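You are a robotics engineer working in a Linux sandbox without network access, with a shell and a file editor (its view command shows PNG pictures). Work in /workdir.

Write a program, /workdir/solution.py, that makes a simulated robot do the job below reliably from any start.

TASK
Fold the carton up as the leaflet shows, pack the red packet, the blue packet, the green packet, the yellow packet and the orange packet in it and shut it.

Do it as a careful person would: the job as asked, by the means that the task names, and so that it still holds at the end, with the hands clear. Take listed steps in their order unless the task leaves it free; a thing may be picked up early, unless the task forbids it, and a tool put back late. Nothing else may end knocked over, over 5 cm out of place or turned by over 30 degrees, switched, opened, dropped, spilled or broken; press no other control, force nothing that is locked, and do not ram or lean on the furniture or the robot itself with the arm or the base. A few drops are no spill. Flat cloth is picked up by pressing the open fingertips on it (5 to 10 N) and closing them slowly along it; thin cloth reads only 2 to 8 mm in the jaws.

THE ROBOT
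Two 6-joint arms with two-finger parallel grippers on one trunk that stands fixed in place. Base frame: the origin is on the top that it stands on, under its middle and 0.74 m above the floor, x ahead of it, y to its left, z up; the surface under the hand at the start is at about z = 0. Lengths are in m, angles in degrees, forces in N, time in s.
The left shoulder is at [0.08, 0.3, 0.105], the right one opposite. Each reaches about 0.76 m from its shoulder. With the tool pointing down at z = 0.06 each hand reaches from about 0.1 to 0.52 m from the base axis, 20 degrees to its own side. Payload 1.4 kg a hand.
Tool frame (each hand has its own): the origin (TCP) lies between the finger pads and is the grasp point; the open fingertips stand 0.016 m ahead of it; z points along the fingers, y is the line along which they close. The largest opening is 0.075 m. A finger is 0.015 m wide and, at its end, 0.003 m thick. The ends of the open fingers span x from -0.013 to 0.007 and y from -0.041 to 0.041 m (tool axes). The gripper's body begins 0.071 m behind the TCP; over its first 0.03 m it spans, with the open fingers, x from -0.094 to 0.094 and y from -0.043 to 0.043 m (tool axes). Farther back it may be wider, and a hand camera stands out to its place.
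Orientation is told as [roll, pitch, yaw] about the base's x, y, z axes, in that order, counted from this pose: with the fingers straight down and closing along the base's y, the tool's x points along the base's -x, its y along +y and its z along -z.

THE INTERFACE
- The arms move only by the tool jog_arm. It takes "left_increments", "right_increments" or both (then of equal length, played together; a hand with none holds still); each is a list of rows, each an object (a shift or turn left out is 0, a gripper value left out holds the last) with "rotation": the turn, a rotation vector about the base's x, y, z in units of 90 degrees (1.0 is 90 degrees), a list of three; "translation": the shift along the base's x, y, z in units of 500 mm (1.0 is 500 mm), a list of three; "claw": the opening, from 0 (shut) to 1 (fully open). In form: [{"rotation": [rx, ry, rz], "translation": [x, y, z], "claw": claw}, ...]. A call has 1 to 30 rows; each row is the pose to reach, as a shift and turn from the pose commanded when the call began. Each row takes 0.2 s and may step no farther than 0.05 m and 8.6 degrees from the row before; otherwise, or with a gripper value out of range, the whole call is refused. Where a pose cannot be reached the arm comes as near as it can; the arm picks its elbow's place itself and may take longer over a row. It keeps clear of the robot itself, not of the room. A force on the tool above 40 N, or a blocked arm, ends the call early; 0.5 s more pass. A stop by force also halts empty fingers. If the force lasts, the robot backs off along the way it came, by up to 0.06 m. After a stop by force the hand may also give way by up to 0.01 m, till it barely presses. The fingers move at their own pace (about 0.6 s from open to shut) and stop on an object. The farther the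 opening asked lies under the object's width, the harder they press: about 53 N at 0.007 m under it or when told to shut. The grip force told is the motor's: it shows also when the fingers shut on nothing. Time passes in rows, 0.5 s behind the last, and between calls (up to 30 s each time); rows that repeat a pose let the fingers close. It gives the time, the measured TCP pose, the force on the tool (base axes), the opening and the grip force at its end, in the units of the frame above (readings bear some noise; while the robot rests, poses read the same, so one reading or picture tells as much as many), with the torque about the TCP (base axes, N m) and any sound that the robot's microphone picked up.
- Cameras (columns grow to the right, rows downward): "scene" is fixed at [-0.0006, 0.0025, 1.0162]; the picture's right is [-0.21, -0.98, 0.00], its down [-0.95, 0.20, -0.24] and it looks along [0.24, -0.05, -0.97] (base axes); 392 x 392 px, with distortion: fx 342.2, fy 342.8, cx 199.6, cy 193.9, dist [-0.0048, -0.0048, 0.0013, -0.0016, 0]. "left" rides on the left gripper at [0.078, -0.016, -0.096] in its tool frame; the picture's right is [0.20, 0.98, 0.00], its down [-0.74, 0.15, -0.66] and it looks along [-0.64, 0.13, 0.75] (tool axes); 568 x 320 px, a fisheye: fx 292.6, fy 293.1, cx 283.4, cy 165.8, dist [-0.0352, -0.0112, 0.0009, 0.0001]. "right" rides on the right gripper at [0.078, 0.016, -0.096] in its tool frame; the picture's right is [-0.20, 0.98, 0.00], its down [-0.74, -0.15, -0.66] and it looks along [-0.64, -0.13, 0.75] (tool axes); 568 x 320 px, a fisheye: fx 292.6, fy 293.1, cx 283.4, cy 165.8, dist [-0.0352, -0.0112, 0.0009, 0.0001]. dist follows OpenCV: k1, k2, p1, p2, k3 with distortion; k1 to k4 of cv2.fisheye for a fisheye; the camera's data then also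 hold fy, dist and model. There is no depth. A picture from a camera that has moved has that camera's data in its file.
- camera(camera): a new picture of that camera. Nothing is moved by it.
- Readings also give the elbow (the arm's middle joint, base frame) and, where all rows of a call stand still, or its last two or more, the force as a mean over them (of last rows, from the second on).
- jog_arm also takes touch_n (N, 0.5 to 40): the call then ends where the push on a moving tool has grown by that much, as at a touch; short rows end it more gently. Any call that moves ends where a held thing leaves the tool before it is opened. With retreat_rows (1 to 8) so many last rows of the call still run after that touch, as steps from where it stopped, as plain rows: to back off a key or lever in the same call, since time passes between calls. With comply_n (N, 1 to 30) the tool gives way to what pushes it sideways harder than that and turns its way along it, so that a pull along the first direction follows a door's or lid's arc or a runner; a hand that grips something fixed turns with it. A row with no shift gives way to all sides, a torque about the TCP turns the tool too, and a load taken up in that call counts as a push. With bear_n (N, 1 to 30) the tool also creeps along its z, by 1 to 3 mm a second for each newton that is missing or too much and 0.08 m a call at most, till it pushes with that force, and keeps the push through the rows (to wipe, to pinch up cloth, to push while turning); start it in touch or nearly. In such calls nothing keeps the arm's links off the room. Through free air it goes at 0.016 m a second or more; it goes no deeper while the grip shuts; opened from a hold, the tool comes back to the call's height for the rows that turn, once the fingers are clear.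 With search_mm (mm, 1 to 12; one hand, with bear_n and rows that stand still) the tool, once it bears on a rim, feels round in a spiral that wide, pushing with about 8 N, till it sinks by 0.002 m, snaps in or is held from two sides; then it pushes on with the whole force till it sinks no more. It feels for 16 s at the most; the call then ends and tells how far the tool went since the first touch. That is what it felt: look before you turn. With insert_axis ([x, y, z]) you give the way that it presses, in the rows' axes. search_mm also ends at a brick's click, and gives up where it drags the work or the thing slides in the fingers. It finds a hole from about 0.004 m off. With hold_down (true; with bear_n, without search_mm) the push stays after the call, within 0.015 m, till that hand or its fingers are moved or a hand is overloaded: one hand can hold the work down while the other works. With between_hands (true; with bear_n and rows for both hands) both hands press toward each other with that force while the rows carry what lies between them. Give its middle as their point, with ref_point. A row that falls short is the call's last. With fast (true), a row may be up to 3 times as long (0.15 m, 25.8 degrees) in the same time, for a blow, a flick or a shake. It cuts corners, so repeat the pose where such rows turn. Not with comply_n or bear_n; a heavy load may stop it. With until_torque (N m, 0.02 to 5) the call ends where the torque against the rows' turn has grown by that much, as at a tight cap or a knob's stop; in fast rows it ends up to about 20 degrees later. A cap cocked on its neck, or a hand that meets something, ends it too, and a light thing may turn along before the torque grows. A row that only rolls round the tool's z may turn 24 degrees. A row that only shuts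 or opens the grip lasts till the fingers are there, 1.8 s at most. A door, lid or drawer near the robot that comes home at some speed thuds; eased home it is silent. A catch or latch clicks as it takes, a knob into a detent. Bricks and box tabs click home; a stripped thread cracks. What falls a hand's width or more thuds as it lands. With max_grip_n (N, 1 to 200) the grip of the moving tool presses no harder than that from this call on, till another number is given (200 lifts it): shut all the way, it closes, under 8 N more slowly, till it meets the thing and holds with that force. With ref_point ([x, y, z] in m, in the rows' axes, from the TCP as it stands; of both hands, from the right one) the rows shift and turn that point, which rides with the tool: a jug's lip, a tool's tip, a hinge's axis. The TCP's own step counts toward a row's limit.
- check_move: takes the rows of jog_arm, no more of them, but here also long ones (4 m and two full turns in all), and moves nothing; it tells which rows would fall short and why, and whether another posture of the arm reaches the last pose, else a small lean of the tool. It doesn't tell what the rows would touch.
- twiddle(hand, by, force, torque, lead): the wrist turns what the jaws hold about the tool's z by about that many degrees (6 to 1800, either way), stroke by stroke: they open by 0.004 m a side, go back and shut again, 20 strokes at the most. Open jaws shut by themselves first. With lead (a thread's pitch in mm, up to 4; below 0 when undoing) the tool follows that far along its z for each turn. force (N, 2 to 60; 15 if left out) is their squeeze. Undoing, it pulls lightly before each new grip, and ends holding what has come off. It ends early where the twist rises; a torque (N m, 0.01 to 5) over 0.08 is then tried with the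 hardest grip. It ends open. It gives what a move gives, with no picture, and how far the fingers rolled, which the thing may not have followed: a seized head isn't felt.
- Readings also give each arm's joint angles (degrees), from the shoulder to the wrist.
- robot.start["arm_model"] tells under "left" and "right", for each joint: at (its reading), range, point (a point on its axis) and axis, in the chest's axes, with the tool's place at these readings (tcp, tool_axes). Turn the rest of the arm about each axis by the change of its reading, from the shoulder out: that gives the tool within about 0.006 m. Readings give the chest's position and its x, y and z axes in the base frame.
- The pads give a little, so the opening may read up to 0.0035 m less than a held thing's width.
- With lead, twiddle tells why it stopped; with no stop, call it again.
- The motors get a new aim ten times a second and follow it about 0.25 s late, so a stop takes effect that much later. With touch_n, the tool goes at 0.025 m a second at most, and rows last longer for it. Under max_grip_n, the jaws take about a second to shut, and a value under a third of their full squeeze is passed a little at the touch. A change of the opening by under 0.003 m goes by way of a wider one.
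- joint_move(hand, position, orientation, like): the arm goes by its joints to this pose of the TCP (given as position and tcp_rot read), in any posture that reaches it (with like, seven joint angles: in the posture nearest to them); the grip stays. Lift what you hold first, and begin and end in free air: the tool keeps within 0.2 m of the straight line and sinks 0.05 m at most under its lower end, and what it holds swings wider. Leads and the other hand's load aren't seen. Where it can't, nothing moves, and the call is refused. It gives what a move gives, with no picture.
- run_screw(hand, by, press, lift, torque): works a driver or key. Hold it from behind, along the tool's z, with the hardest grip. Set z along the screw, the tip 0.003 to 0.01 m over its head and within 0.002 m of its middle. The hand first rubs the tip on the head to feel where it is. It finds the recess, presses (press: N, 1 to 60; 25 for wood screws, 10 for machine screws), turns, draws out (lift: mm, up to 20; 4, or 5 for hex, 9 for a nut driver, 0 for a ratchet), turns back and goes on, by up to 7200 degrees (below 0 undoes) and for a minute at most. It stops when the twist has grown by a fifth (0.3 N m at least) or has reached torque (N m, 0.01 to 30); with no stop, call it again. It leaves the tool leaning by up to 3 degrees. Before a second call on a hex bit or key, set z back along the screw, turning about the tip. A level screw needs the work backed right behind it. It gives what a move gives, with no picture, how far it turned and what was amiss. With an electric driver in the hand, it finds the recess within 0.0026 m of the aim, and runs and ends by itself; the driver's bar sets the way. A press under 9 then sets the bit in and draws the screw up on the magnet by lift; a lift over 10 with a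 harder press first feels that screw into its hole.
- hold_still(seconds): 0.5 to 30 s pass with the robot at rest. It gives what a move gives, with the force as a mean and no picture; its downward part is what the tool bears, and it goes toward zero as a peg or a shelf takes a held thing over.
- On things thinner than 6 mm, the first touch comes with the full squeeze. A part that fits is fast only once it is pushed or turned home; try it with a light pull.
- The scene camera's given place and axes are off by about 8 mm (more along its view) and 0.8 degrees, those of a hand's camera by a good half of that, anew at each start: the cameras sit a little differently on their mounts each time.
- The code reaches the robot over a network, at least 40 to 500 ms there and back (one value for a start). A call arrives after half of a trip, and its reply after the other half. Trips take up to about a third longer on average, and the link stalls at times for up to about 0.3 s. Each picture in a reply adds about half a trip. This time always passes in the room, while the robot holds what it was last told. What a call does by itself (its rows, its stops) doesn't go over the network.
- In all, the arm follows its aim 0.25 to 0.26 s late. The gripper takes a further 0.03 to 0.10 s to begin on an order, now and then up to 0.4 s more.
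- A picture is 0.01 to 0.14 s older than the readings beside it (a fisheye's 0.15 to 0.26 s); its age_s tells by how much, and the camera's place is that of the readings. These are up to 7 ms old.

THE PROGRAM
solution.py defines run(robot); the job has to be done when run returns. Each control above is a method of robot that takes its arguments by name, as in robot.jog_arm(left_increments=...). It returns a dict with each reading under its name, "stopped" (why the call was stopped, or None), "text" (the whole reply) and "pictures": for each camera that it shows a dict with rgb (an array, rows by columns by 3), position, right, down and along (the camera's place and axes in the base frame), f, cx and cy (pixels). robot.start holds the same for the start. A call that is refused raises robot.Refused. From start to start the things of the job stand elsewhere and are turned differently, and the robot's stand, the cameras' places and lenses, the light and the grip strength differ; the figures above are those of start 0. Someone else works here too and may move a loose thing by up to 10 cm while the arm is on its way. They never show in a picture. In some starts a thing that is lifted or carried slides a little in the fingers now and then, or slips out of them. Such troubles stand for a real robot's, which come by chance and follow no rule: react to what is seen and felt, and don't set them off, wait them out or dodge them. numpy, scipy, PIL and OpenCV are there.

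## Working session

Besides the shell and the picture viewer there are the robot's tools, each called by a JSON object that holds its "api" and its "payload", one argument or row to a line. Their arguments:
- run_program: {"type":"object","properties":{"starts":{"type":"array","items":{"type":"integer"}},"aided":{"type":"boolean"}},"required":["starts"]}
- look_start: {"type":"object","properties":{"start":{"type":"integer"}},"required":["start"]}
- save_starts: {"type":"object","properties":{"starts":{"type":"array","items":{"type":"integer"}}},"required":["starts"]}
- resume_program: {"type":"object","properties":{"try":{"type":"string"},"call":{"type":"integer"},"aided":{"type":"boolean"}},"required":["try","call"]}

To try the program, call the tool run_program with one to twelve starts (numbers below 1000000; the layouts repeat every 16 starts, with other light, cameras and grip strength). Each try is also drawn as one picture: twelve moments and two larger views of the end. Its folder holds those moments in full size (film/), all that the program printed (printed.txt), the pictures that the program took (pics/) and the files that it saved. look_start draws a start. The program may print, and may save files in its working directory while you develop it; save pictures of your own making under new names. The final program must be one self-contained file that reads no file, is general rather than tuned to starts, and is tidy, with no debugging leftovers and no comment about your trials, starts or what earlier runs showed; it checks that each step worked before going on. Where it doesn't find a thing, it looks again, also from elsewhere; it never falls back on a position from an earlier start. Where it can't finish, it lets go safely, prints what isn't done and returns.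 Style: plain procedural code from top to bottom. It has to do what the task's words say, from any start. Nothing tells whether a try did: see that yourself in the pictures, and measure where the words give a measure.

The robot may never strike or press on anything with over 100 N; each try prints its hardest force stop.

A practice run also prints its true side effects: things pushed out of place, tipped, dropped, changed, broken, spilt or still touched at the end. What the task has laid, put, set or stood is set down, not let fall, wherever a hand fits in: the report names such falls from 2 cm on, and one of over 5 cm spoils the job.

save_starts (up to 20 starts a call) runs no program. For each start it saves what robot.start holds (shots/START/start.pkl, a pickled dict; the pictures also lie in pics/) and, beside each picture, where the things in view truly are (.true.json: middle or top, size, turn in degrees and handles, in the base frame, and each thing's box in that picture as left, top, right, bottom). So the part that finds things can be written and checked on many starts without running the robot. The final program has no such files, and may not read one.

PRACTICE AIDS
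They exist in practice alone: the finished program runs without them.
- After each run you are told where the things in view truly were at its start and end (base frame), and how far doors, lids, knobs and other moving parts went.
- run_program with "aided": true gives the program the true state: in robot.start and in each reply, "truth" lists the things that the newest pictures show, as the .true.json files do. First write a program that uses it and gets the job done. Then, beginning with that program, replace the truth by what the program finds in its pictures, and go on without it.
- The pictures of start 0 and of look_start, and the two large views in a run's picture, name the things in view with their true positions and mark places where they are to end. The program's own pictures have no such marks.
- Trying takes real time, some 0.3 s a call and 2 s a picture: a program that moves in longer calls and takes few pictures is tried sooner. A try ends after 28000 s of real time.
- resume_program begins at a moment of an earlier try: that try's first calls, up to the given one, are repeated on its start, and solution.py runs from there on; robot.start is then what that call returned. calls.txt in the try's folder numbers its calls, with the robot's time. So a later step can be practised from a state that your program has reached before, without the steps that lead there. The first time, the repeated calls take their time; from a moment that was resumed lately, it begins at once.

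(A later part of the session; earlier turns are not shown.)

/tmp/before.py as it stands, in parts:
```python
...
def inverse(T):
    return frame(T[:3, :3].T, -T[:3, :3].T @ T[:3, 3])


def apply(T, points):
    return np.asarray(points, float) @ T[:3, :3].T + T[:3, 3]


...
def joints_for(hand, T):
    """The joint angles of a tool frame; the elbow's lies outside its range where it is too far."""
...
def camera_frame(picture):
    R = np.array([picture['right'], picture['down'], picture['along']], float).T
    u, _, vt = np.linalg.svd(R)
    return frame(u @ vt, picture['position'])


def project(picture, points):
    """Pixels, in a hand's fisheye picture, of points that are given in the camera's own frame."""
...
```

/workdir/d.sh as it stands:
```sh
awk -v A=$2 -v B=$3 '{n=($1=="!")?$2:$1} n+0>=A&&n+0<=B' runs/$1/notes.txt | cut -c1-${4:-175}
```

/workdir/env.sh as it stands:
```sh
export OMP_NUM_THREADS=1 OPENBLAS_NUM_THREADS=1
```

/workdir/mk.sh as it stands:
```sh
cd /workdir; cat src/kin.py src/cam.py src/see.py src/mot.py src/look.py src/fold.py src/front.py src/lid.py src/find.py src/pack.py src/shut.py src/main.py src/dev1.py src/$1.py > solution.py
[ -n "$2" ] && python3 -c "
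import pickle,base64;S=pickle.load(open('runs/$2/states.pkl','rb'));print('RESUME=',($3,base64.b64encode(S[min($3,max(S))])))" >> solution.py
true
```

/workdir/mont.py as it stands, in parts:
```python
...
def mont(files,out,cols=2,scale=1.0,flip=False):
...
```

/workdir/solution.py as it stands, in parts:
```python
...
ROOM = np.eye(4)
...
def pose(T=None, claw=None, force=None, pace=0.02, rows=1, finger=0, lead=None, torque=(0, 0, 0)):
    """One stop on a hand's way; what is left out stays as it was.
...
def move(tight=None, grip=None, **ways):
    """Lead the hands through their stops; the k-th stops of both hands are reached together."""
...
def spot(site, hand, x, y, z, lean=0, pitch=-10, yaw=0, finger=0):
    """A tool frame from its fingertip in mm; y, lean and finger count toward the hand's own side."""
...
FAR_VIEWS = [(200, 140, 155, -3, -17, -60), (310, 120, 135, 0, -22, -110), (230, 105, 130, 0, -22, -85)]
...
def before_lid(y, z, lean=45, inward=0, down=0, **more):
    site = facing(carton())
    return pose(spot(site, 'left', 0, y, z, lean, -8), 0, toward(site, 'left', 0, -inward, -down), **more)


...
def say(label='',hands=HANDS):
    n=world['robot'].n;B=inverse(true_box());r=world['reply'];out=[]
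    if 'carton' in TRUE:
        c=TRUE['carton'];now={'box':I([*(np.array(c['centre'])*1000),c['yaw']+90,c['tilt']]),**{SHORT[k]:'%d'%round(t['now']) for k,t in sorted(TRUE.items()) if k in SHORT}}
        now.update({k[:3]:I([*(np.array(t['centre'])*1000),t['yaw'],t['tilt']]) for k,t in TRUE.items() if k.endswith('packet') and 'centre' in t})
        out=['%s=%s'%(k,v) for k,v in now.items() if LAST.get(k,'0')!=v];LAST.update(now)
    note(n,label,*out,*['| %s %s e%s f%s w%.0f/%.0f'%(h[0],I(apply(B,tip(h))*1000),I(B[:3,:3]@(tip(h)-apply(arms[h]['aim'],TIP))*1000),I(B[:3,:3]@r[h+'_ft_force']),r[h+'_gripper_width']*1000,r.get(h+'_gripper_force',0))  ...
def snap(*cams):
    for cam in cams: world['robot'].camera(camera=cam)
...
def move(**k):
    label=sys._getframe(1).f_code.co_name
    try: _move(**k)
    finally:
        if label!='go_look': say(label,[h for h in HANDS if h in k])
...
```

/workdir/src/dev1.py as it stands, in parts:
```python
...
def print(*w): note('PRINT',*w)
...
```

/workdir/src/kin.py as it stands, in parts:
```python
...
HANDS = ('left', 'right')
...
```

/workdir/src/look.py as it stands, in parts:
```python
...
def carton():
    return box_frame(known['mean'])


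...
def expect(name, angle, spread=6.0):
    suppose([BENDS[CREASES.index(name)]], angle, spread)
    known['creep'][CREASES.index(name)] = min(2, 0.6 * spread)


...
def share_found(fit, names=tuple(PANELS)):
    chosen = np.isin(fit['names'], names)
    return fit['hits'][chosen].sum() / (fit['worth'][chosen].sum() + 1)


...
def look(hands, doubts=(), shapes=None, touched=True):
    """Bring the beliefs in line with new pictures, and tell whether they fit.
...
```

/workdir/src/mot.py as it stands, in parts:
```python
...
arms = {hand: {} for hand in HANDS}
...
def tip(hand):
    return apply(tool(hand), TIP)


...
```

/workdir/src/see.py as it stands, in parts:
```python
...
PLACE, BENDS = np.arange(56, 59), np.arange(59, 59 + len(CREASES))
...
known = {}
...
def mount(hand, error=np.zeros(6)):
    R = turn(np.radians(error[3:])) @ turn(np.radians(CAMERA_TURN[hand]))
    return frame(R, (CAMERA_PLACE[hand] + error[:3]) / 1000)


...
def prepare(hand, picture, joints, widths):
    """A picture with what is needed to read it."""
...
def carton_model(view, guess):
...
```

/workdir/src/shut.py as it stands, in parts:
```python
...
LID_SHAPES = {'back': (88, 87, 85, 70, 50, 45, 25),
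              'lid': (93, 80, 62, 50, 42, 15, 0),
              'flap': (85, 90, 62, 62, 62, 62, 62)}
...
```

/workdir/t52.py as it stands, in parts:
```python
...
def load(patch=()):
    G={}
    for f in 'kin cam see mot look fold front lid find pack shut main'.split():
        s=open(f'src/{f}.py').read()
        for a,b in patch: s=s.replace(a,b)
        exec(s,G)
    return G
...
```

View /workdir/v/m.png

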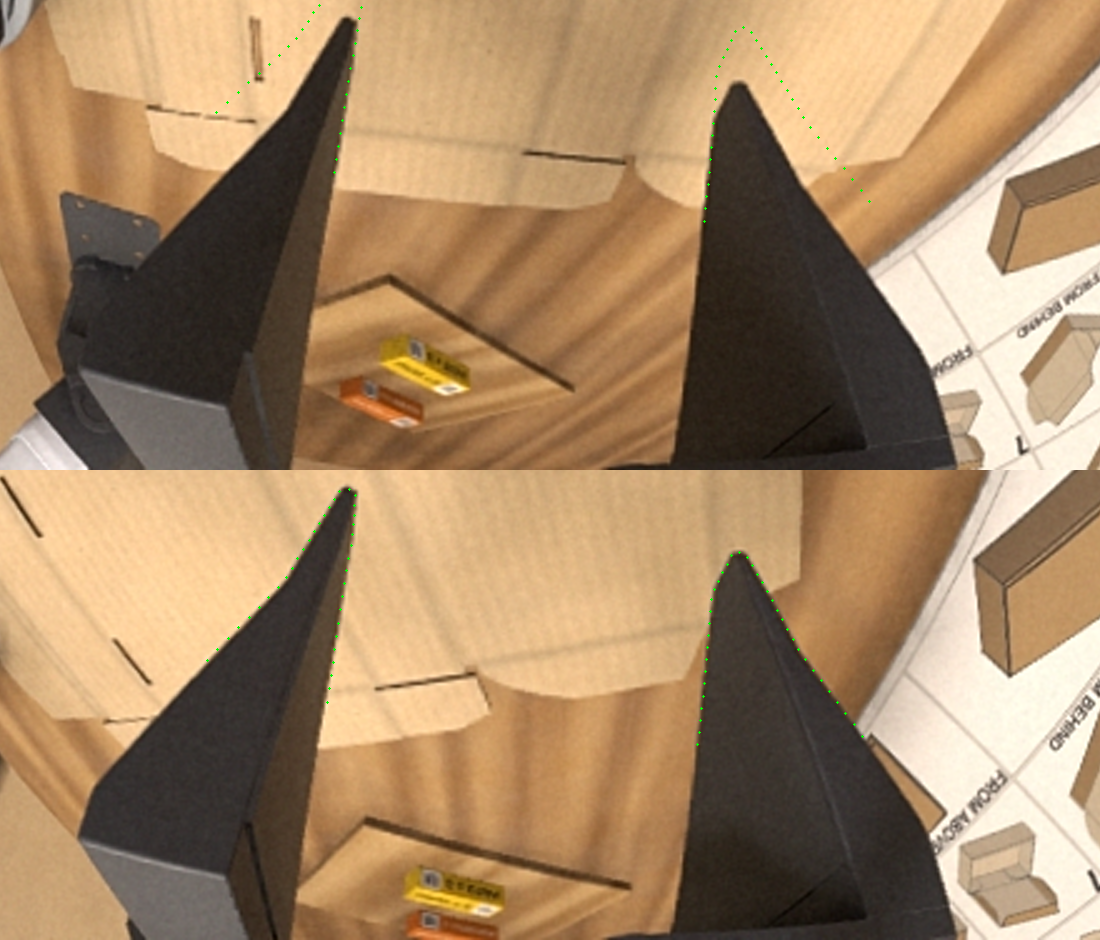

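```bash
cd /workdir && . ./env.sh; ls shots | tr '\n' ' '; ls runs/073_start209/pics | tail -60 | grep png | tr '\n' ' '; awk '$1>325' runs/073_start209/calls.txt | awk '{printf "%s:%s:%s ", $1,$2,substr($4,1,3)}'; cat mont.py
```

```text
0 1 10 11 12 13 14 15 2 3 4 5 6 7 8 9 364_left.png 370_right.png 375_left.png 376_right.png 382_left.png 383_right.png 397_left.png 398_right.png 400_left.png 401_right.png 404_left.png 405_right.png 412_left.png 413_right.png 415_left.png 416_right.png 418_left.png 419_right.png 424_left.png 425_right.png 432_left.png 433_right.png 436_left.png 437_right.png 439_left.png 440_right.png 444_left.png 445_right.png 452_left.png 453_right.png 326:783.8:jog 327:783.8:cam 328:783.9:cam 329:790.0:jog 330:794.3:jog 331:795.7:jog 332:797.7:jog 333:797.7:cam 334:797.8:cam 335:800.9:jog 336:802.0:jog 337:803.0:jog 338:804.0:jog 339:804.9:jog 340:805.9:jog 341:806.8:jog 342:807.8:jog 343:809.2:jog 344:810.3:jog 345:813.9:hol 346:816.5:jog 347:819.7:jog 348:819.7:cam 349:819.8:cam 350:828.6:jog 351:828.6:cam 352:828.7:cam 353:837.1:jog 354:837.1:cam 355:837.2:cam 356:849.4:jog 357:852.8:jog 358:854.1:jog 359:856.6:jog 360:858.6:jog 361:862.2:jog 362:862.2:cam 363:862.3:cam 364:871.7:jog 365:871.7:cam 366:871.8:cam 367:880.6:jog 368:880.6:cam 369:880.7:cam 370:892.6:jog 371:897.0:jog 372:899.0:jog 373:899.0:cam 374:899.1:cam 375:905.0:jog 376:908.4:jog 377:909.8:jog 378:912.1:jog 379:914.1:jog 380:917.7:jog 381:917.8:cam 382:917.9:cam 383:948.2:jog 384:948.2:cam 385:948.3:cam 386:954.9:jog 387:955.0:cam 388:955.0:cam 389:965.8:jog 390:970.4:jog 391:972.4:jog 392:972.4:cam 393:972.5:cam 394:978.4:jog 395:981.8:jog 396:983.2:jog 397:985.5:jog 398:987.5:jog 399:991.1:jog 400:991.1:cam 401:991.2:cam 402:1022.8:jog import sys,cv2,numpy as np,glob
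def mont(files,out,cols=2,scale=1.0,flip=False):
    ims=[]
    for f in files:
        im=cv2.imread(f) if isinstance(f,str) else f
        if flip and im.shape[1]==568: im=im[::-1,::-1].copy()
        im=cv2.resize(im,None,fx=scale,fy=scale,interpolation=cv2.INTER_CUBIC if scale>1 else cv2.INTER_AREA)
        if isinstance(f,str): cv2.putText(im,f.split('/')[-1][:-4],(4,14),0,0.5,(0,255,255),1)
        ims.append(im)
    H=max(i.shape[0] for i in ims);W=max(i.shape[1] for i in ims)
    ims=[np.pad(i,((0,H-i.shape[0]),(0,W-i.shape[1]),(0,0))) for i in ims]
    while len(ims)%cols: ims.append(ims[0]*0)
    cv2.imwrite(out,np.vstack([np.hstack(ims[i:i+cols]) for i in range(0,len(ims),cols)]))
if __name__=='__main__':
    mont(sys.argv[4:],'v/m.png',int(sys.argv[1]),float(sys.argv[2]),int(sys.argv[3]))
```

{"api": "save_starts", "payload": {
  "starts": [1000,1001,1002,1003,1004,1005,1006,1007,1008,1009,1010,1011,1012,1013,1014,1015,1016,1017,1018,1019]
}}

```text
shots/1000: start.pkl, pics/000_scene.true.json, pics/000_right.true.json, pics/000_left.true.json
shots/1001: start.pkl, pics/000_scene.true.json, pics/000_right.true.json, pics/000_left.true.json
shots/1002: start.pkl, pics/000_scene.true.json, pics/000_right.true.json, pics/000_left.true.json
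shots/1003: start.pkl, pics/000_scene.true.json, pics/000_right.true.json, pics/000_left.true.json
shots/1004: start.pkl, pics/000_scene.true.json, pics/000_right.true.json, pics/000_left.true.json
shots/1005: start.pkl, pics/000_scene.true.json, pics/000_right.true.json, pics/000_left.true.json
shots/1006: start.pkl, pics/000_scene.true.json, pics/000_right.true.json, pics/000_left.true.json
shots/1007: start.pkl, pics/000_scene.true.json, pics/000_right.true.json, pics/000_left.true.json
shots/1008: start.pkl, pics/000_scene.true.json, pics/000_right.true.json, pics/000_left.true.json
shots/1009: start.pkl, pics/000_scene.true.json, pics/000_right.true.json, pics/000_left.true.json
shots/1010: start.pkl, pics/000_scene.true.json, pics/000_right.true.json, pics/000_left.true.json
shots/1011: start.pkl, pics/000_scene.true.json, pics/000_right.true.json, pics/000_left.true.json
shots/1012: start.pkl, pics/000_scene.true.json, pics/000_right.true.json, pics/000_left.true.json
shots/1013: start.pkl, pics/000_scene.true.json, pics/000_right.true.json, pics/000_left.true.json
shots/1014: start.pkl, pics/000_scene.true.json, pics/000_right.true.json, pics/000_left.true.json
shots/1015: start.pkl, pics/000_scene.true.json, pics/000_right.true.json, pics/000_left.true.json
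shots/1016: start.pkl, pics/000_scene.true.json, pics/000_right.true.json, pics/000_left.true.json
shots/1017: start.pkl, pics/000_scene.true.json, pics/000_right.true.json, pics/000_left.true.json
shots/1018: start.pkl, pics/000_scene.true.json, pics/000_right.true.json, pics/000_left.true.json
shots/1019: start.pkl, pics/000_scene.true.json, pics/000_right.true.json, pics/000_left.true.json
```

```bash
cd /workdir && . ./env.sh; cd runs/073_start209/pics; ls *.png | tail -42 | head -16 | tr '\n' ' '; cd /workdir; F=$(ls runs/073_start209/pics/*.png | tail -26 | head -10); python3 mont.py 2 1 1 $F
```

```text
323_right.png 325_right.png 333_right.png 334_left.png 341_right.png 345_right.png 347_left.png 349_left.png 351_left.png 353_right.png 355_right.png 363_right.png 364_left.png 370_right.png 375_left.png 376_right.png 
```

View /workdir/v/m.png

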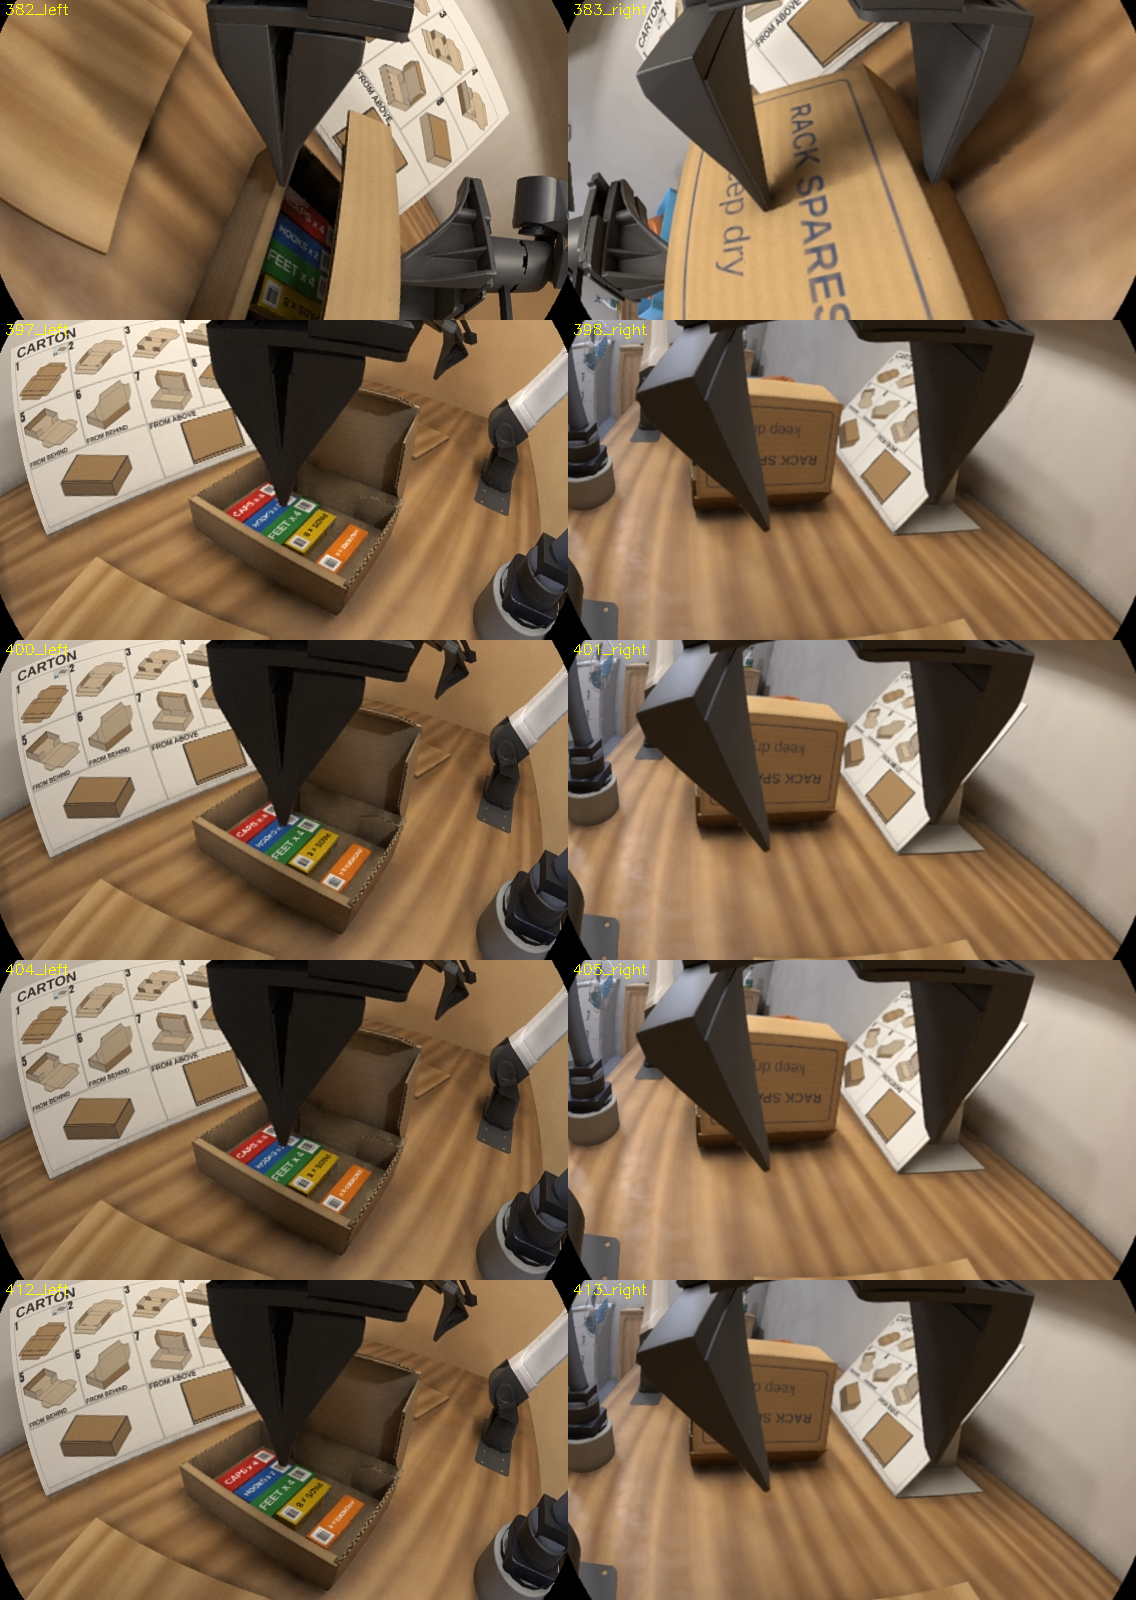

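```bash
cd /workdir && . ./env.sh; sh d.sh 074_start209 325 360 200; cat > src/e32.py <<'EOF'
def main():
    snap('scene','left','right');say('now')
    move(left=before_lid(120, 70));snap('left');say('x')
    move(left=pose(spot(ROOM,'left',*FAR_VIEWS[0])));snap('left');say('x')
EOF
sh mk.sh e32 074_start209 345; tail -c 200 solution.py | head -c 30; grep -o "^RESUME= ([0-9]*" solution.py
```

```text
326 SEES orange 0.84 25 199,-79,7,0,0,179,0 err 3,-1,-5,0
327 turn_box box=194,-12,2,0,0 red=190,49,13,1,0 blu=195,20,12,1,0 gre=192,-8,13,2,0 yel=198,-33,12,-178,0 ora=197,-76,12,179,0 | l -1,92,29 e-1,-2,-1 f1,0,4 w2/58 | r 66,-274,160 e0,-1,0 f0,2,-3 w74/
329 turn_box box=268,21,2,-84,0 B=28 red=328,30,13,-84,0 blu=300,23,12,-83,0 gre=272,24,13,-83,0 yel=247,15,12,97,0 ora=204,12,12,94,0 | l 4,93,74 e2,0,-1 f0,-1,-2 w22/0
332 LOOK l 0.62 269,20,-84 err 1,-1,0 1s
333 bring_lid_over | l -65,1,47 e-3,-1,-3 f-1,1,5 w0/44 | r 251,-3,54 e1,-2,-2 f0,0,1 w0/43
334 bring_lid_over B=91 L=18 | r 58,-6,101 e-5,-7,6 f3,-4,1 w20/0
335 bring_lid_over box=268,22,2,-84,0 I=97 L=59 RB=90 T=82 red=328,31,13,-84,0 blu=300,24,12,-83,0 gre=272,25,13,-83,0 yel=247,17,12,97,0 ora=204,14,12,94,0 | r 44,-4,53 e-1,-5,2 f3,0,5 w75/0
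336 bring_lid_over B=90 LB=90 | l -99,2,85 e-1,0,0 f1,1,-3 w0/44 | r 44,-4,53 e-1,-4,2 f1,-1,1 w75/0
338 LOOK l 0.66 267,21,-84 err -1,-1,0 P=60(+0) RB=84(-6) 2s
339 shut_lid L=60 P=66 red=328,32,13,-84,0 | l -63,-5,94 e-1,-3,0 f-3,1,4 w0/44
340 shut_lid B=89 L=61 P=94 ora=205,14,12,94,0 | l -52,-5,85 e0,-3,1 f-5,0,2 w0/44
341 shut_lid box=269,22,2,-85,0 B=85 LB=89 L=68 P=114 RB=89 red=329,31,13,-84,0 blu=301,24,12,-84,0 gre=273,25,13,-83,0 | l -42,-6,76 e0,-3,-1 f-5,-1,3 w0/44 | r 45,-2,51 e0,-3,1 f6,-1,4 w75/0
342 shut_lid box=268,24,2,-84,0 L=74 P=115 red=328,33,13,-84,0 blu=300,26,12,-83,0 gre=272,26,13,-82,0 yel=247,18,12,97,0 ora=205,15,12,94,0 | l -45,-5,60 e-1,-3,-3 f-3,0,2 w0/45 | r 43,-3,46 e1,-1,2 
343 shut_lid box=268,25,2,-84,0 B=87 L=80 P=114 red=328,35,13,-84,0 blu=300,28,12,-83,0 gre=272,28,13,-82,0 yel=247,20,12,98,0 ora=205,16,12,95,0 | l -48,-5,46 e-2,-3,-5 f-5,-4,-3 w0/45 | r 41,-3,40 e
344 shut_lid box=268,27,2,-84,0 B=86 L=83 P=92 red=328,36,13,-84,0 blu=300,29,12,-83,0 gre=272,30,13,-82,0 yel=247,22,12,97,0 ora=205,18,12,94,0 | l -85,-1,57 e-1,1,-3 f2,0,-2 w0/45 | r 42,-2,38 e-1,0
345 shut_lid B=87 L=96 P=84 RB=90 | r 42,-2,25 e0,0,-4 f2,-2,5 w75/0
346 rest
347 shut_lid | l -115,0,89 e-1,1,-1 f2,1,-4 w0/44 | r 136,-3,121 e0,-1,1 f-1,0,-3 w75/0
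350 LOOK l 0.56 269,25,-84 err 1,-2,0 B=85 L=90(-6) P=85(+1) RW=98(+5) 8s
AAAAAAAAAAAAAAAAAAAAAAAAAAPA/lRESUME= (345
```

{"api": "resume_program", "payload": {
  "try": "073_start209",
  "call": 345,
  "aided": true
}}

```text
start 209: the program ran to its end; ended at 822 s after 11 calls; force stops 0; side effects: spares box lid is still touched; picture: runs/076_start209/film.png
truly, at the start (base frame, m): carton middle [0.185, -0.067, 0.002], turned -95.0 degrees; red packet middle [0.277, 0.331, 0.019], turned 22.0 degrees; carton inside top [0.187, -0.067, 0.003], turned -95.0 degrees; blue packet middle [0.242, 0.258, 0.018], turned 22.0 degrees; green packet middle [0.318, 0.229, 0.019], turned 22.0 degrees; yellow packet middle [0.325, -0.398, 0.018], turned 168.0 degrees; orange packet middle [0.302, -0.312, 0.018], turned 168.0 degrees; right order board middle [0.314, -0.355, 0.005], turned 78.0 degrees; carton right lid wing middle [0.351, -0.19, 0.002], turned to 0.0 degrees (shut 90.0, open 0.0); left order board middle [0.27, 0.269, 0.005], turned -68.0 degrees; carton right back ear middle [0.263, -0.193, 0.002], turned to 0.0 degrees (shut 90.0, open 0.0); carton lid flap middle [0.437, -0.089, 0.002], turned to 0.0 degrees (shut 90.0, open 0.0); carton lid middle [0.358, -0.082, 0.002], turned to -0.0 degrees (shut 90.0, open 0.0); carton right side middle [0.175, -0.185, 0.002], turned to 0.0 degrees (shut 90.0, open 0.0); carton leaflet middle [0.573, 0.071, 0.133], turned -97.0 degrees; carton back wall middle [0.274, -0.074, 0.002], turned to -0.0 degrees (shut 90.0, open 0.0)
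truly, at the end (base frame, m): carton middle [0.273, 0.033, 0.002], turned -176.0 degrees; carton back wall middle [0.278, -0.033, 0.024], turned to 90.6 degrees (shut 90.0, open 0.0); carton lid middle [0.274, 0.028, 0.053], turned to 83.9 degrees (shut 90.0, open 0.0); carton right back ear middle [0.206, -0.035, 0.024], turned to 90.1 degrees (shut 90.0, open 0.0); carton right lid wing middle [0.183, 0.026, 0.036], turned to 93.1 degrees (shut 90.0, open 0.0); carton wall top middle [0.269, 0.096, 0.047], turned to 83.0 degrees (shut 90.0, open 0.0); carton right side middle [0.177, 0.026, 0.024], turned to 88.8 degrees (shut 90.0, open 0.0); carton front wall middle [0.269, 0.099, 0.024], turned to 89.4 degrees (shut 90.0, open 0.0); carton lid flap middle [0.268, 0.103, 0.047], turned to 45.0 degrees (shut 90.0, open 0.0); left order board middle [0.27, 0.269, 0.005], turned -68.0 degrees; carton leaflet middle [0.573, 0.071, 0.133], turned -97.0 degrees; right order board middle [0.314, -0.355, 0.005], turned 78.0 degrees
truly, parts that move: carton right lid wing turns from 90 (shut) to 0 (open) degrees: 0 at the start, 0 to 157.4 on the way, 93.1 at the end; carton right back ear turns from 90 (shut) to 0 (open) degrees: 0 at the start, -29.5 to 151.5 on the way, 90.1 at the end; carton lid flap turns from 90 (shut) to 0 (open) degrees: 0 at the start, -18.9 to 130 on the way, 45 at the end; carton lid turns from 90 (shut) to 0 (open) degrees: -0 at the start, -0.8 to 84.1 on the way, 83.9 at the end; carton right side turns from 90 (shut) to 0 (open) degrees: 0 at the start, 0 to 147.1 on the way, 88.8 at the end; carton back wall turns from 90 (shut) to 0 (open) degrees: -0 at the start, -0.9 to 90.6 on the way, 90.6 at the end; carton left side turns from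 90 (shut) to 0 (open) degrees: 0 at the start, 0 to 158.1 on the way, 90.5 at the end; carton left back ear turns from 90 (shut) to 0 (open) degrees: 0 at the start, -69.7 to 150 on the way, 90 at the end
```

```bash
cd /workdir && . ./env.sh; cat runs/076_start209/notes.txt | cut -c1-250; cat runs/073_start209/pics/382_left.json; cat src/cam.py; cat src/lid.py
```

```text
351 now box=273,33,2,-86,0 B=91 F=89 I=96 LB=90 LW=94 LS=90 L=84 P=44 RB=90 RF=90 RW=93 RS=89 T=83 red=331,38,13,-85,0 blu=304,35,12,-84,0 gre=277,35,13,-84,0 yel=251,30,12,95,0 ora=210,30,12,93,0 | l -76,0,59 e0,0,0 f0,0,0 w0/45 | r 42,1,35 e0,0,0 f
352 main | l -108,-9,71 e0,2,1 f2,1,-2 w0/45
353 x | l -108,-9,71 e0,2,1 f2,1,-2 w0/45 | r 42,1,35 e0,0,0 f1,-1,2 w75/0
354 main P=45 | l -111,-67,154 e1,-2,-1 f-3,-1,-3 w0/45
355 x | l -111,-67,154 e1,-2,-1 f-3,-1,-3 w0/45 | r 42,1,35 e0,0,0 f1,0,2 w75/0
{"position": [0.1575, 0.1624, 0.172], "right": [-0.2591, 0.614, -0.7456], "down": [0.5412, 0.7316, 0.4145], "along": [0.7999, -0.2962, -0.5219], "f": 292.6, "cx": 283.4, "cy": 165.8, "fy": 293.1, "dist": [-0.0352, -0.0112, 0.0009, 0.0001], "model": "fisheye", "age_s": 0.179}

# ---------------------------------------------------------------- cameras
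def camera_frame(picture):
    R = np.array([picture['right'], picture['down'], picture['along']], float).T
    u, _, vt = np.linalg.svd(R)
    return frame(u @ vt, picture['position'])


def project(picture, points):
    """Pixels, in a hand's fisheye picture, of points that are given in the camera's own frame."""
    x, y, z = np.moveaxis(np.asarray(points, float), -1, 0)
    k = picture['dist']
    r = np.hypot(x, y) + 1e-12
    t = np.minimum(np.arctan2(r, z), 1.5)
    t2 = t * t
    s = t * (1 + t2 * (k[0] + t2 * (k[1] + t2 * (k[2] + t2 * k[3])))) / r
    return np.stack([picture['cx'] + picture['f'] * x * s, picture['cy'] + picture['fy'] * y * s], -1)


def sample(image, pixels):
    pixels = np.asarray(pixels, np.float32)
    flat = pixels.reshape(-1, 2)
    width = 1024
    flat = np.vstack([flat, np.zeros((-len(flat) % width or width, 2), np.float32)]).reshape(-1, width, 2)
    out = cv2.remap(image, flat, None, cv2.INTER_LINEAR, borderMode=cv2.BORDER_CONSTANT)
    return out.reshape((-1,) + image.shape[2:])[:pixels.size // 2].reshape(pixels.shape[:-1] + image.shape[2:])


# ---------------------------------------------------------------- the back wall and the lid
FOR_WINGS, FOR_LID = placed(0.27, 0.02, -108), placed(0.265, 0.02, -85)


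def on_lid(wall, lid, along, off=0):
    """y and z of a point on the lid, seen from the side; off counts outward."""
    return profile((45, wall), (along, wall + lid), (off, wall + lid - 90))


def at_front(box, z=22):
    return spot(facing(box), 'left', 45, 63, z, 0, -5)


def take_front():
    box = carton()
    move(left=[pose(at_front(box, 75), 0.5, pace=0.04), pose(at_front(box)), pose(claw=0.07, rows=3), pose(rows=2)])


def hold_front_at(goal):
    """Slide the tray to the goal by its front wall and keep hold of it. Tells where it has come to lie."""
    take_front()
    move(left=[pose(at_front(goal), rows=4), pose(force=(0, 0, -3), lead=0)])
    expect_at(goal, 4)
    if not look(HANDS) or not lies_at(goal, 0.012, 5) or arms['left']['width'] > 0.0105:
        raise Trouble('the wall has slid in the fingers')
    return carton()


def leave_front():
    move(left=[pose(claw=1, force=(0, 0, 0), rows=4), pose(), *raised('left', 0.075)])


def raise_back():
    """Tip the tray by its front wall, catch the lid on a finger and push the back wall up against the ears."""
    def behind(site, y, z, lean, gap=75, pitch=0):
        return pose(spot(facing(site), 'right', -25, y, z, lean, pitch, finger=gap / 2), gap / 75)

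    box, goal = carton(), placed(0.26, 0, -88)
    tipped = nose_down(goal, 22)
    take_front()
    move(left=[pose(at_front(nose_down(box, 22))), pose(at_front(tipped))], right=behind(tipped, 290, -25, 62))
    move(right=behind(tipped, 228, -28, 62))
    move(left=pose(at_front(goal), force=(0, 0, -3), rows=5), right=behind(goal, *on_lid(35, 0, 108), 58))
    move(right=[behind(goal, *on_lid(wall, lid, 104, 2), lean, 50, -15)
                for wall, lid, lean in ((55, 0, 52), (72, 0, 45), (90, 0, 40), (90, 12, 35))])
    rest(3)
    move(right=[behind(goal, *on_lid(wall, 0, along, 2), 45, 60)
                for wall, along in ((80, 104), (60, 105), (38, 115), (38, 180))])
    leave_front()
    expect_at(goal)
    expect('base', 0, 0.05)
    expect('back', 44)
    expect('lid', 1, 3)


def fold_wing(name, corner):
    """Take a wing by its corner and twist it in."""
    side, first, rests = SIDE[name.split()[0]], np.clip(bend(name), 12, 72), bend('back') + 0.7 * bend('lid')
    box = hold_front_at(FOR_WINGS)

    def at(wall, angle, along=corner):
        wing = box @ hinged((66.6, 0, 1.5), (0, -1, 0), wall) @ hinged((173, side * 91.9, 1.5), (side, 0, 0), angle)
        R = wing[:3, :3] @ np.array([[0, 0, -1], [-side, 0, 0], [0, side, 0]])
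        return frame(R, apply(wing, np.array([along, side * 123, 1.5]) / 1000) - R @ TIP)

    move(right=[pose(at(55, max(50, first), 295), 0.7, pace=0.04),
                pose(at(rests + 2, first + 3, 245)), pose(at(rests, first))])
    move(right=[pose(at(48 if first < 30 else rests, first), 0, rows=4), pose(rows=2),
                *(pose(at(min(40 + a / 3, 60), a)) for a in np.linspace(first + 18, 160, 10))])
    rest(7)
    move(right=[pose(at(58, 140)), pose(at(52, 120)), pose(at(46, 97)), pose(claw=0.25, rows=3), pose(at(46, 90, 295))])
    leave_front()
    expect(name, 88)


def fold_wings():
    for name, edge_on in (('left wing', 1), ('right wing', 0)):
        grips, bars = itertools.cycle((206, 210, 202)), itertools.count(85, -2)
        attempt('folding the ' + name, lambda: fold_wing(name, next(grips)),
                lambda: bent('left', next(bars), name, first=edge_on))


def fold_flap():
    """Take the lid's flap from its edge and twist it in."""
    wall, start = bend('back') + 0.7 * bend('lid'), bend('flap')
    site = facing(hold_front_at(FOR_LID))

    def at(wall, angle, out=14):
        return spot(site, 'right', 0, *profile((168, wall), (out, wall + angle)), 90 - wall - angle, -20)

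    move(right=[pose(at(wall, min(start, 25), 55), 0.8, pace=0.04), pose(at(wall, start))])
    twist = [pose(at(*angles)) for angles in np.linspace((wall, start), (18, 108), 6)[1:]]
    move(right=[pose(claw=0, rows=4), pose(rows=2), *twist])
    rest(3)
    move(right=[pose(at(22, 75)), pose(at(30, 55), 0.2, rows=3), pose(at(40, 35, 20), 0.7), pose(at(40, 25, 55))])
    leave_front()
    expect('back', 27)
    expect('flap', 60)


def fold_lid():
    attempt('raising the back wall', raise_back, lambda: bent('left', 34, 'back'))
    fold_wings()
    attempt('folding the flap', fold_flap, lambda: bent('left', 50, 'flap', 'back'))
```

```bash
cd /workdir && . ./env.sh; cat > t62.py <<'EOF'
from dev import *
for f in 'mot look fold front lid find pack shut'.split(): exec(open(f'src/{f}.py').read())
def pic(r,n,h):
    p=json.load(open(f'runs/{r}/pics/{n}_{h}.json'));p['rgb']=np.ascontiguousarray(cv2.imread(f'runs/{r}/pics/{n}_{h}.png')[...,::-1]);return p
def pair(r,n,w=(0,.075)):
    P={'left':pic(r,n,'left'),'right':pic(r,n+1,'right')}
    J={h:joints_for(h,camera_frame(P[h])@inverse(mount(h))) for h in HANDS}
    for h in HANDS: arms[h]['read']=J[h]
    return {h:prepare(h,P[h],J,dict(zip(HANDS,w))) for h in HANDS}
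def draw(v,s=1.4):
    im=cv2.resize(v['rgb'][...,::-1],None,fx=s,fy=s,interpolation=cv2.INTER_CUBIC);n,f=carton_model(v,known['mean'])
    for e in project(v,f(known['mean'])): cv2.circle(im,tuple(((e.mean(0)+.5)*s-.5).round().astype(int)),1,(0,255,0),-1)
    return im[::-1,::-1]
_b=believe
def believe(f):
    global FIT;FIT=f;_b(f)
if __name__=='__main__':
    S=pickle.load(open('runs/074_start209/states.pkl','rb'));out=[]
    known.update(pickle.loads(S[330])[0])
    V=pair('073_start209',375);take_view=V.get;print(look(HANDS),share_found(FIT),known['mean'][PLACE],known['mean'][BENDS].round())
    expect('back',89,2);expect('lid',61,4)
    V=pair('073_start209',382);take_view=V.get;print(look(HANDS,['flap']),share_found(FIT),known['mean'][PLACE],known['mean'][BENDS].round(),[apply(inverse(carton()),tip(h))*1000 for h in HANDS])
    out+=[draw(v) for v in V.values()]
    for n in (397,400,404):
        V=pair('073_start209',n);take_view=V.get;print(look(HANDS,shapes=LID_SHAPES),share_found(FIT),known['mean'][PLACE],known['mean'][BENDS].round())
    out+=[draw(v) for v in V.values()]
    mont(out,'v/m.png',2)
EOF
python3 t62.py
```

```text
True 0.6286441050405891 [269.17  18.29 -84.4 ] [ -0.  89.  80. 100.  28.  -2.  58.  90.  90.  90.  90.  87.  85.  89.  94.]
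True 0.6039771276746135 [275.16  20.9  -84.75] [ -0.  89.  80. 100.  89.  58.  56.  90.  90.  90.  90.  87.  84.  89.  94.] [array([-97.14,  -5.45,  84.84]), array([ 40.81, -11.42,  57.15])]
True 0.6410162166349019 [275.92  31.64 -85.94] [ -0.  89.  80. 100.  51.  47.  58.  90.  90.  90.  90.  87.  85.  89.  93.]
True 0.6616381770445783 [275.87  30.07 -85.7 ] [ -0.  88.  79. 100.  51.  47.  59.  90.  90.  90.  90.  87.  86.  89.  93.]
True 0.6609680646435738 [275.6   30.2  -85.66] [ -0.  88.  79. 100.  51.  47.  59.  90.  91.  90.  90.  87.  86.  89.  93.]
```

View /workdir/v/m.png

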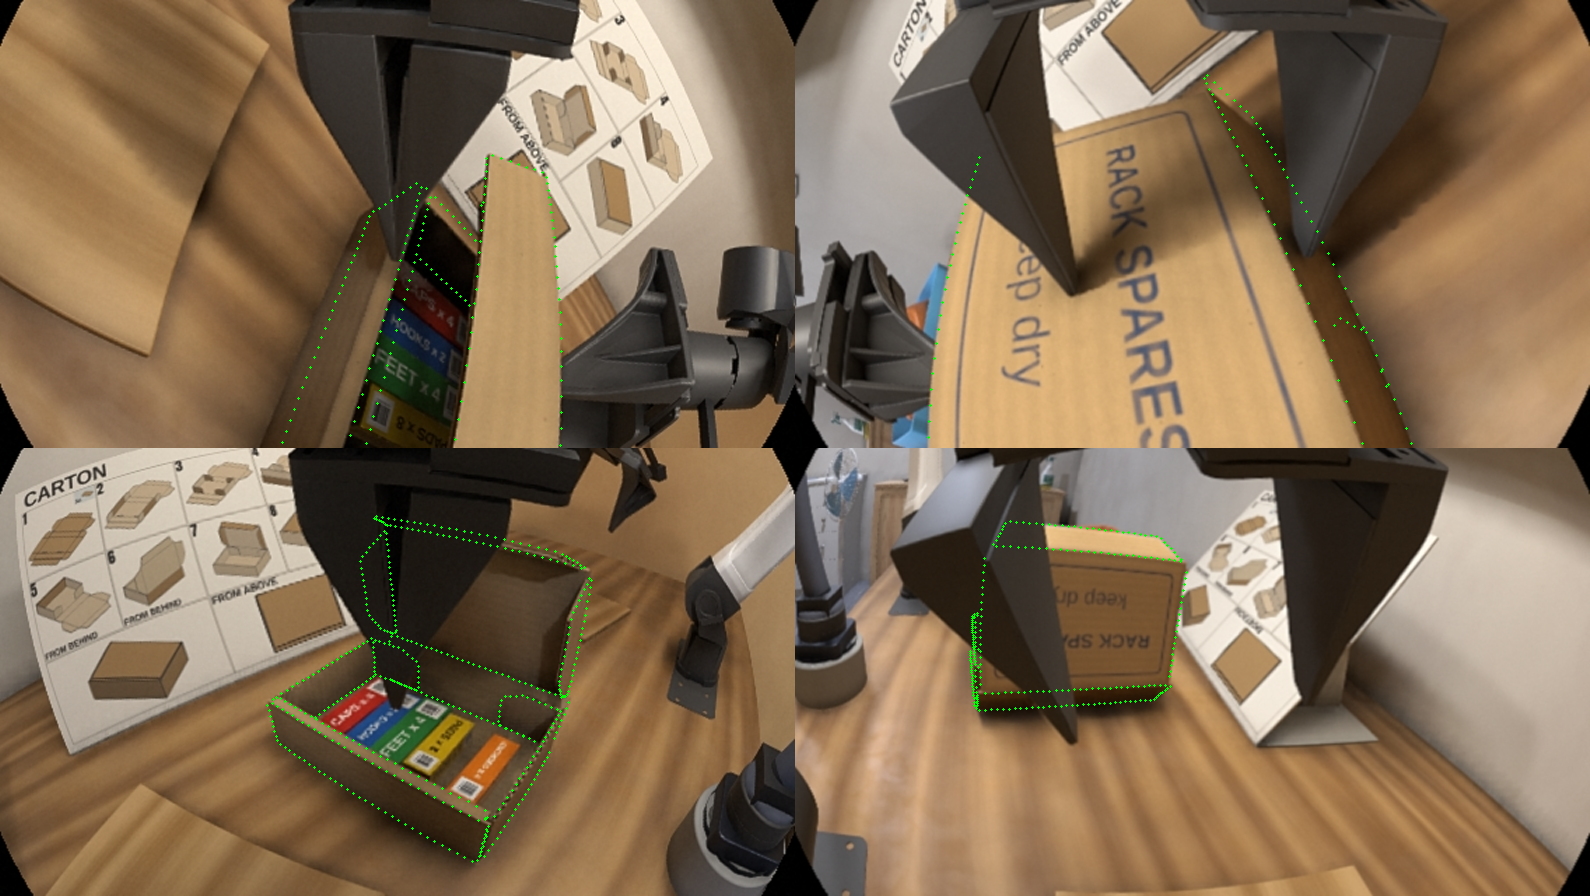

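```bash
cd /workdir && . ./env.sh; cat > t63.py <<'EOF'
"""where the left finger lies along the flap while shutting"""
import glob,re,sys,numpy as np
for f in sorted(sum((glob.glob(f'runs/{a}*/notes.txt') for a in sys.argv[1:]),[])):
    S={};out=[];on=False
    for l in open(f):
        w=l.split()
        if w[0]=='PRINT' and 'shut' in l: out.append('<'+l[6:46].strip()+'>')
        if w[0] in('!','PRINT') or w[1]=='SEES': continue
        if w[1]=='LOOK': continue
        S.update(dict(x.split('=') for x in l.split('|')[0].split() if '=' in x))
        if w[1] in('shut_lid','insist','tuck_flap'):
            m=re.search(r'\| l (\S+)',l)
            if not m: continue
            x,_,z=map(float,m[1].split(','));B,L,P=(float(S[k]) for k in 'BLP');d=lambda a:np.array([np.cos(np.radians(a)),np.sin(np.radians(a))])
            h=np.array([66.6,1.5])+45*d(B)+123*d(B+L);v=np.array([x,z])-h
            if x>-75: out.append('%s%d,%d,%d@%d'%('i' if w[1]=='insist' else '',B,L,P,v@d(B+L+P)))
    print(f[5:-10].replace('_start',':'),*out)
EOF
python3 t63.py 063 072 074
```

```text
063:20 90,60,64@28 90,60,91@27 88,64,112@26 i88,64,117@26 88,71,117@29 89,77,115@28 <The carton is folded, packed and shut.>
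063:22 <Stopped: pushing up the green packet did>
063:27 90,60,62@28 90,60,92@27 87,66,112@25 i87,67,115@23 i87,67,116@23 i86,67,116@25 86,75,114@24 87,80,109@24 <The carton is folded, packed and shut.>
063:29 90,61,62@24 90,61,89@23 87,66,112@25 i87,66,114@25 i87,66,114@25 i87,66,116@25 87,74,115@23 88,80,112@24 <The carton is folded, packed and shut.>
063:30 90,63,60@22 90,63,84@21 86,70,109@20 85,78,111@22 86,84,107@22 <The carton is folded, packed and shut.>
063:34 91,43,61@50 91,43,61@35 91,43,61@23 i91,43,62@25 i91,43,62@25 i91,43,62@28 91,43,68@29 91,43,91@60 91,43,62@60 91,43,61@54 91,43,61@40 91,43,61@26 i91,43,61@26 i91,43,61@29 i91,43,61@32 91,43,61@18 91,43,78@43 91,43,62@60 91,43,61@54 91,43,61@39 91,43,61@26 i91,43,61@26 i91,43,61@29 i91,43,61@31 91,43,61@19 91,43,82@47 91,43,62@59 91,43,61@52 91,43,61@38 91,43,61@26 i91,43,61@25 i91,43,61@28 i91,43,61@33 91,43,61@19 91,43,81@46 91,43,62@58 91,23,61@83 <Stopped: shutting the lid did not work.>
063:35 90,58,67@32 90,59,95@29 86,65,112@29 87,72,115@29 88,78,114@27 <The carton is folded, packed and shut.>
063:44 91,61,57@23 90,61,90@24 87,66,114@24 86,74,115@28 87,79,120@29 <The carton is folded, packed and shut.>
072:100 90,60,62@29 90,60,88@27 88,64,112@25 i88,64,116@25 i88,65,117@24 i87,65,117@26 85,74,117@26 87,79,117@28 <The carton is folded, packed and shut.>
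072:101 90,62,62@25 90,62,88@24 87,67,112@23 87,75,115@24 89,79,112@24 <The carton is folded, packed and shut.>
072:102 90,62,61@21 90,63,84@18 86,69,108@21 85,78,108@21 86,84,102@20 <The carton is folded, packed and shut.>
072:103 90,61,64@24 90,63,91@20 86,68,114@23 85,76,111@25 87,81,108@24 <shutting the lid: the lid is caught on s> <The carton is folded, packed and shut.>
072:104 90,60,60@25 90,60,89@24 88,64,113@25 87,73,113@25 88,79,110@25 <The carton is folded, packed and shut.>
072:105 90,59,66@27 90,61,92@23 85,68,112@24 85,76,111@24 87,81,108@23 87,96,84@-50 87,96,84@-51 87,96,84@-45 i87,96,84@-43 i87,96,84@-41 i87,96,84@-37 87,96,84@-29 87,96,84@-18 <The carton is folded, packed and shut.>
072:106 90,60,62@28 90,61,91@26 86,67,112@27 i86,67,112@27 i86,67,113@26 i86,67,114@26 86,75,111@27 87,80,109@28 <The carton is folded, packed and shut.>
072:107 90,62,61@27 90,62,90@25 87,68,112@22 i87,68,116@22 86,74,114@30 88,78,116@29 <The carton is folded, packed and shut.>
072:108 90,60,63@27 90,62,91@23 86,67,115@24 86,75,115@23 87,79,113@26 <The carton is folded, packed and shut.>
072:109 90,60,62@26 90,60,91@25 88,64,114@26 i88,64,118@27 i88,64,118@27 i88,64,118@27 89,69,119@32 90,72,118@36 <The carton is folded, packed and shut.>
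072:110 90,62,61@22 90,64,86@18 85,71,108@19 i85,71,113@19 i84,71,114@21 85,77,112@21 87,83,106@19 <The carton is folded, packed and shut.>
072:114 90,61,61@29 90,61,89@27 87,66,111@25 88,73,108@25 89,79,108@24 <The carton is folded, packed and shut.>
074:209 90,60,66@26 89,61,94@26 85,68,114@26 85,74,115@30 87,80,114@28 <The carton is folded, packed and shut.>
074:211 <Stopped: raising the left side wall did>
```

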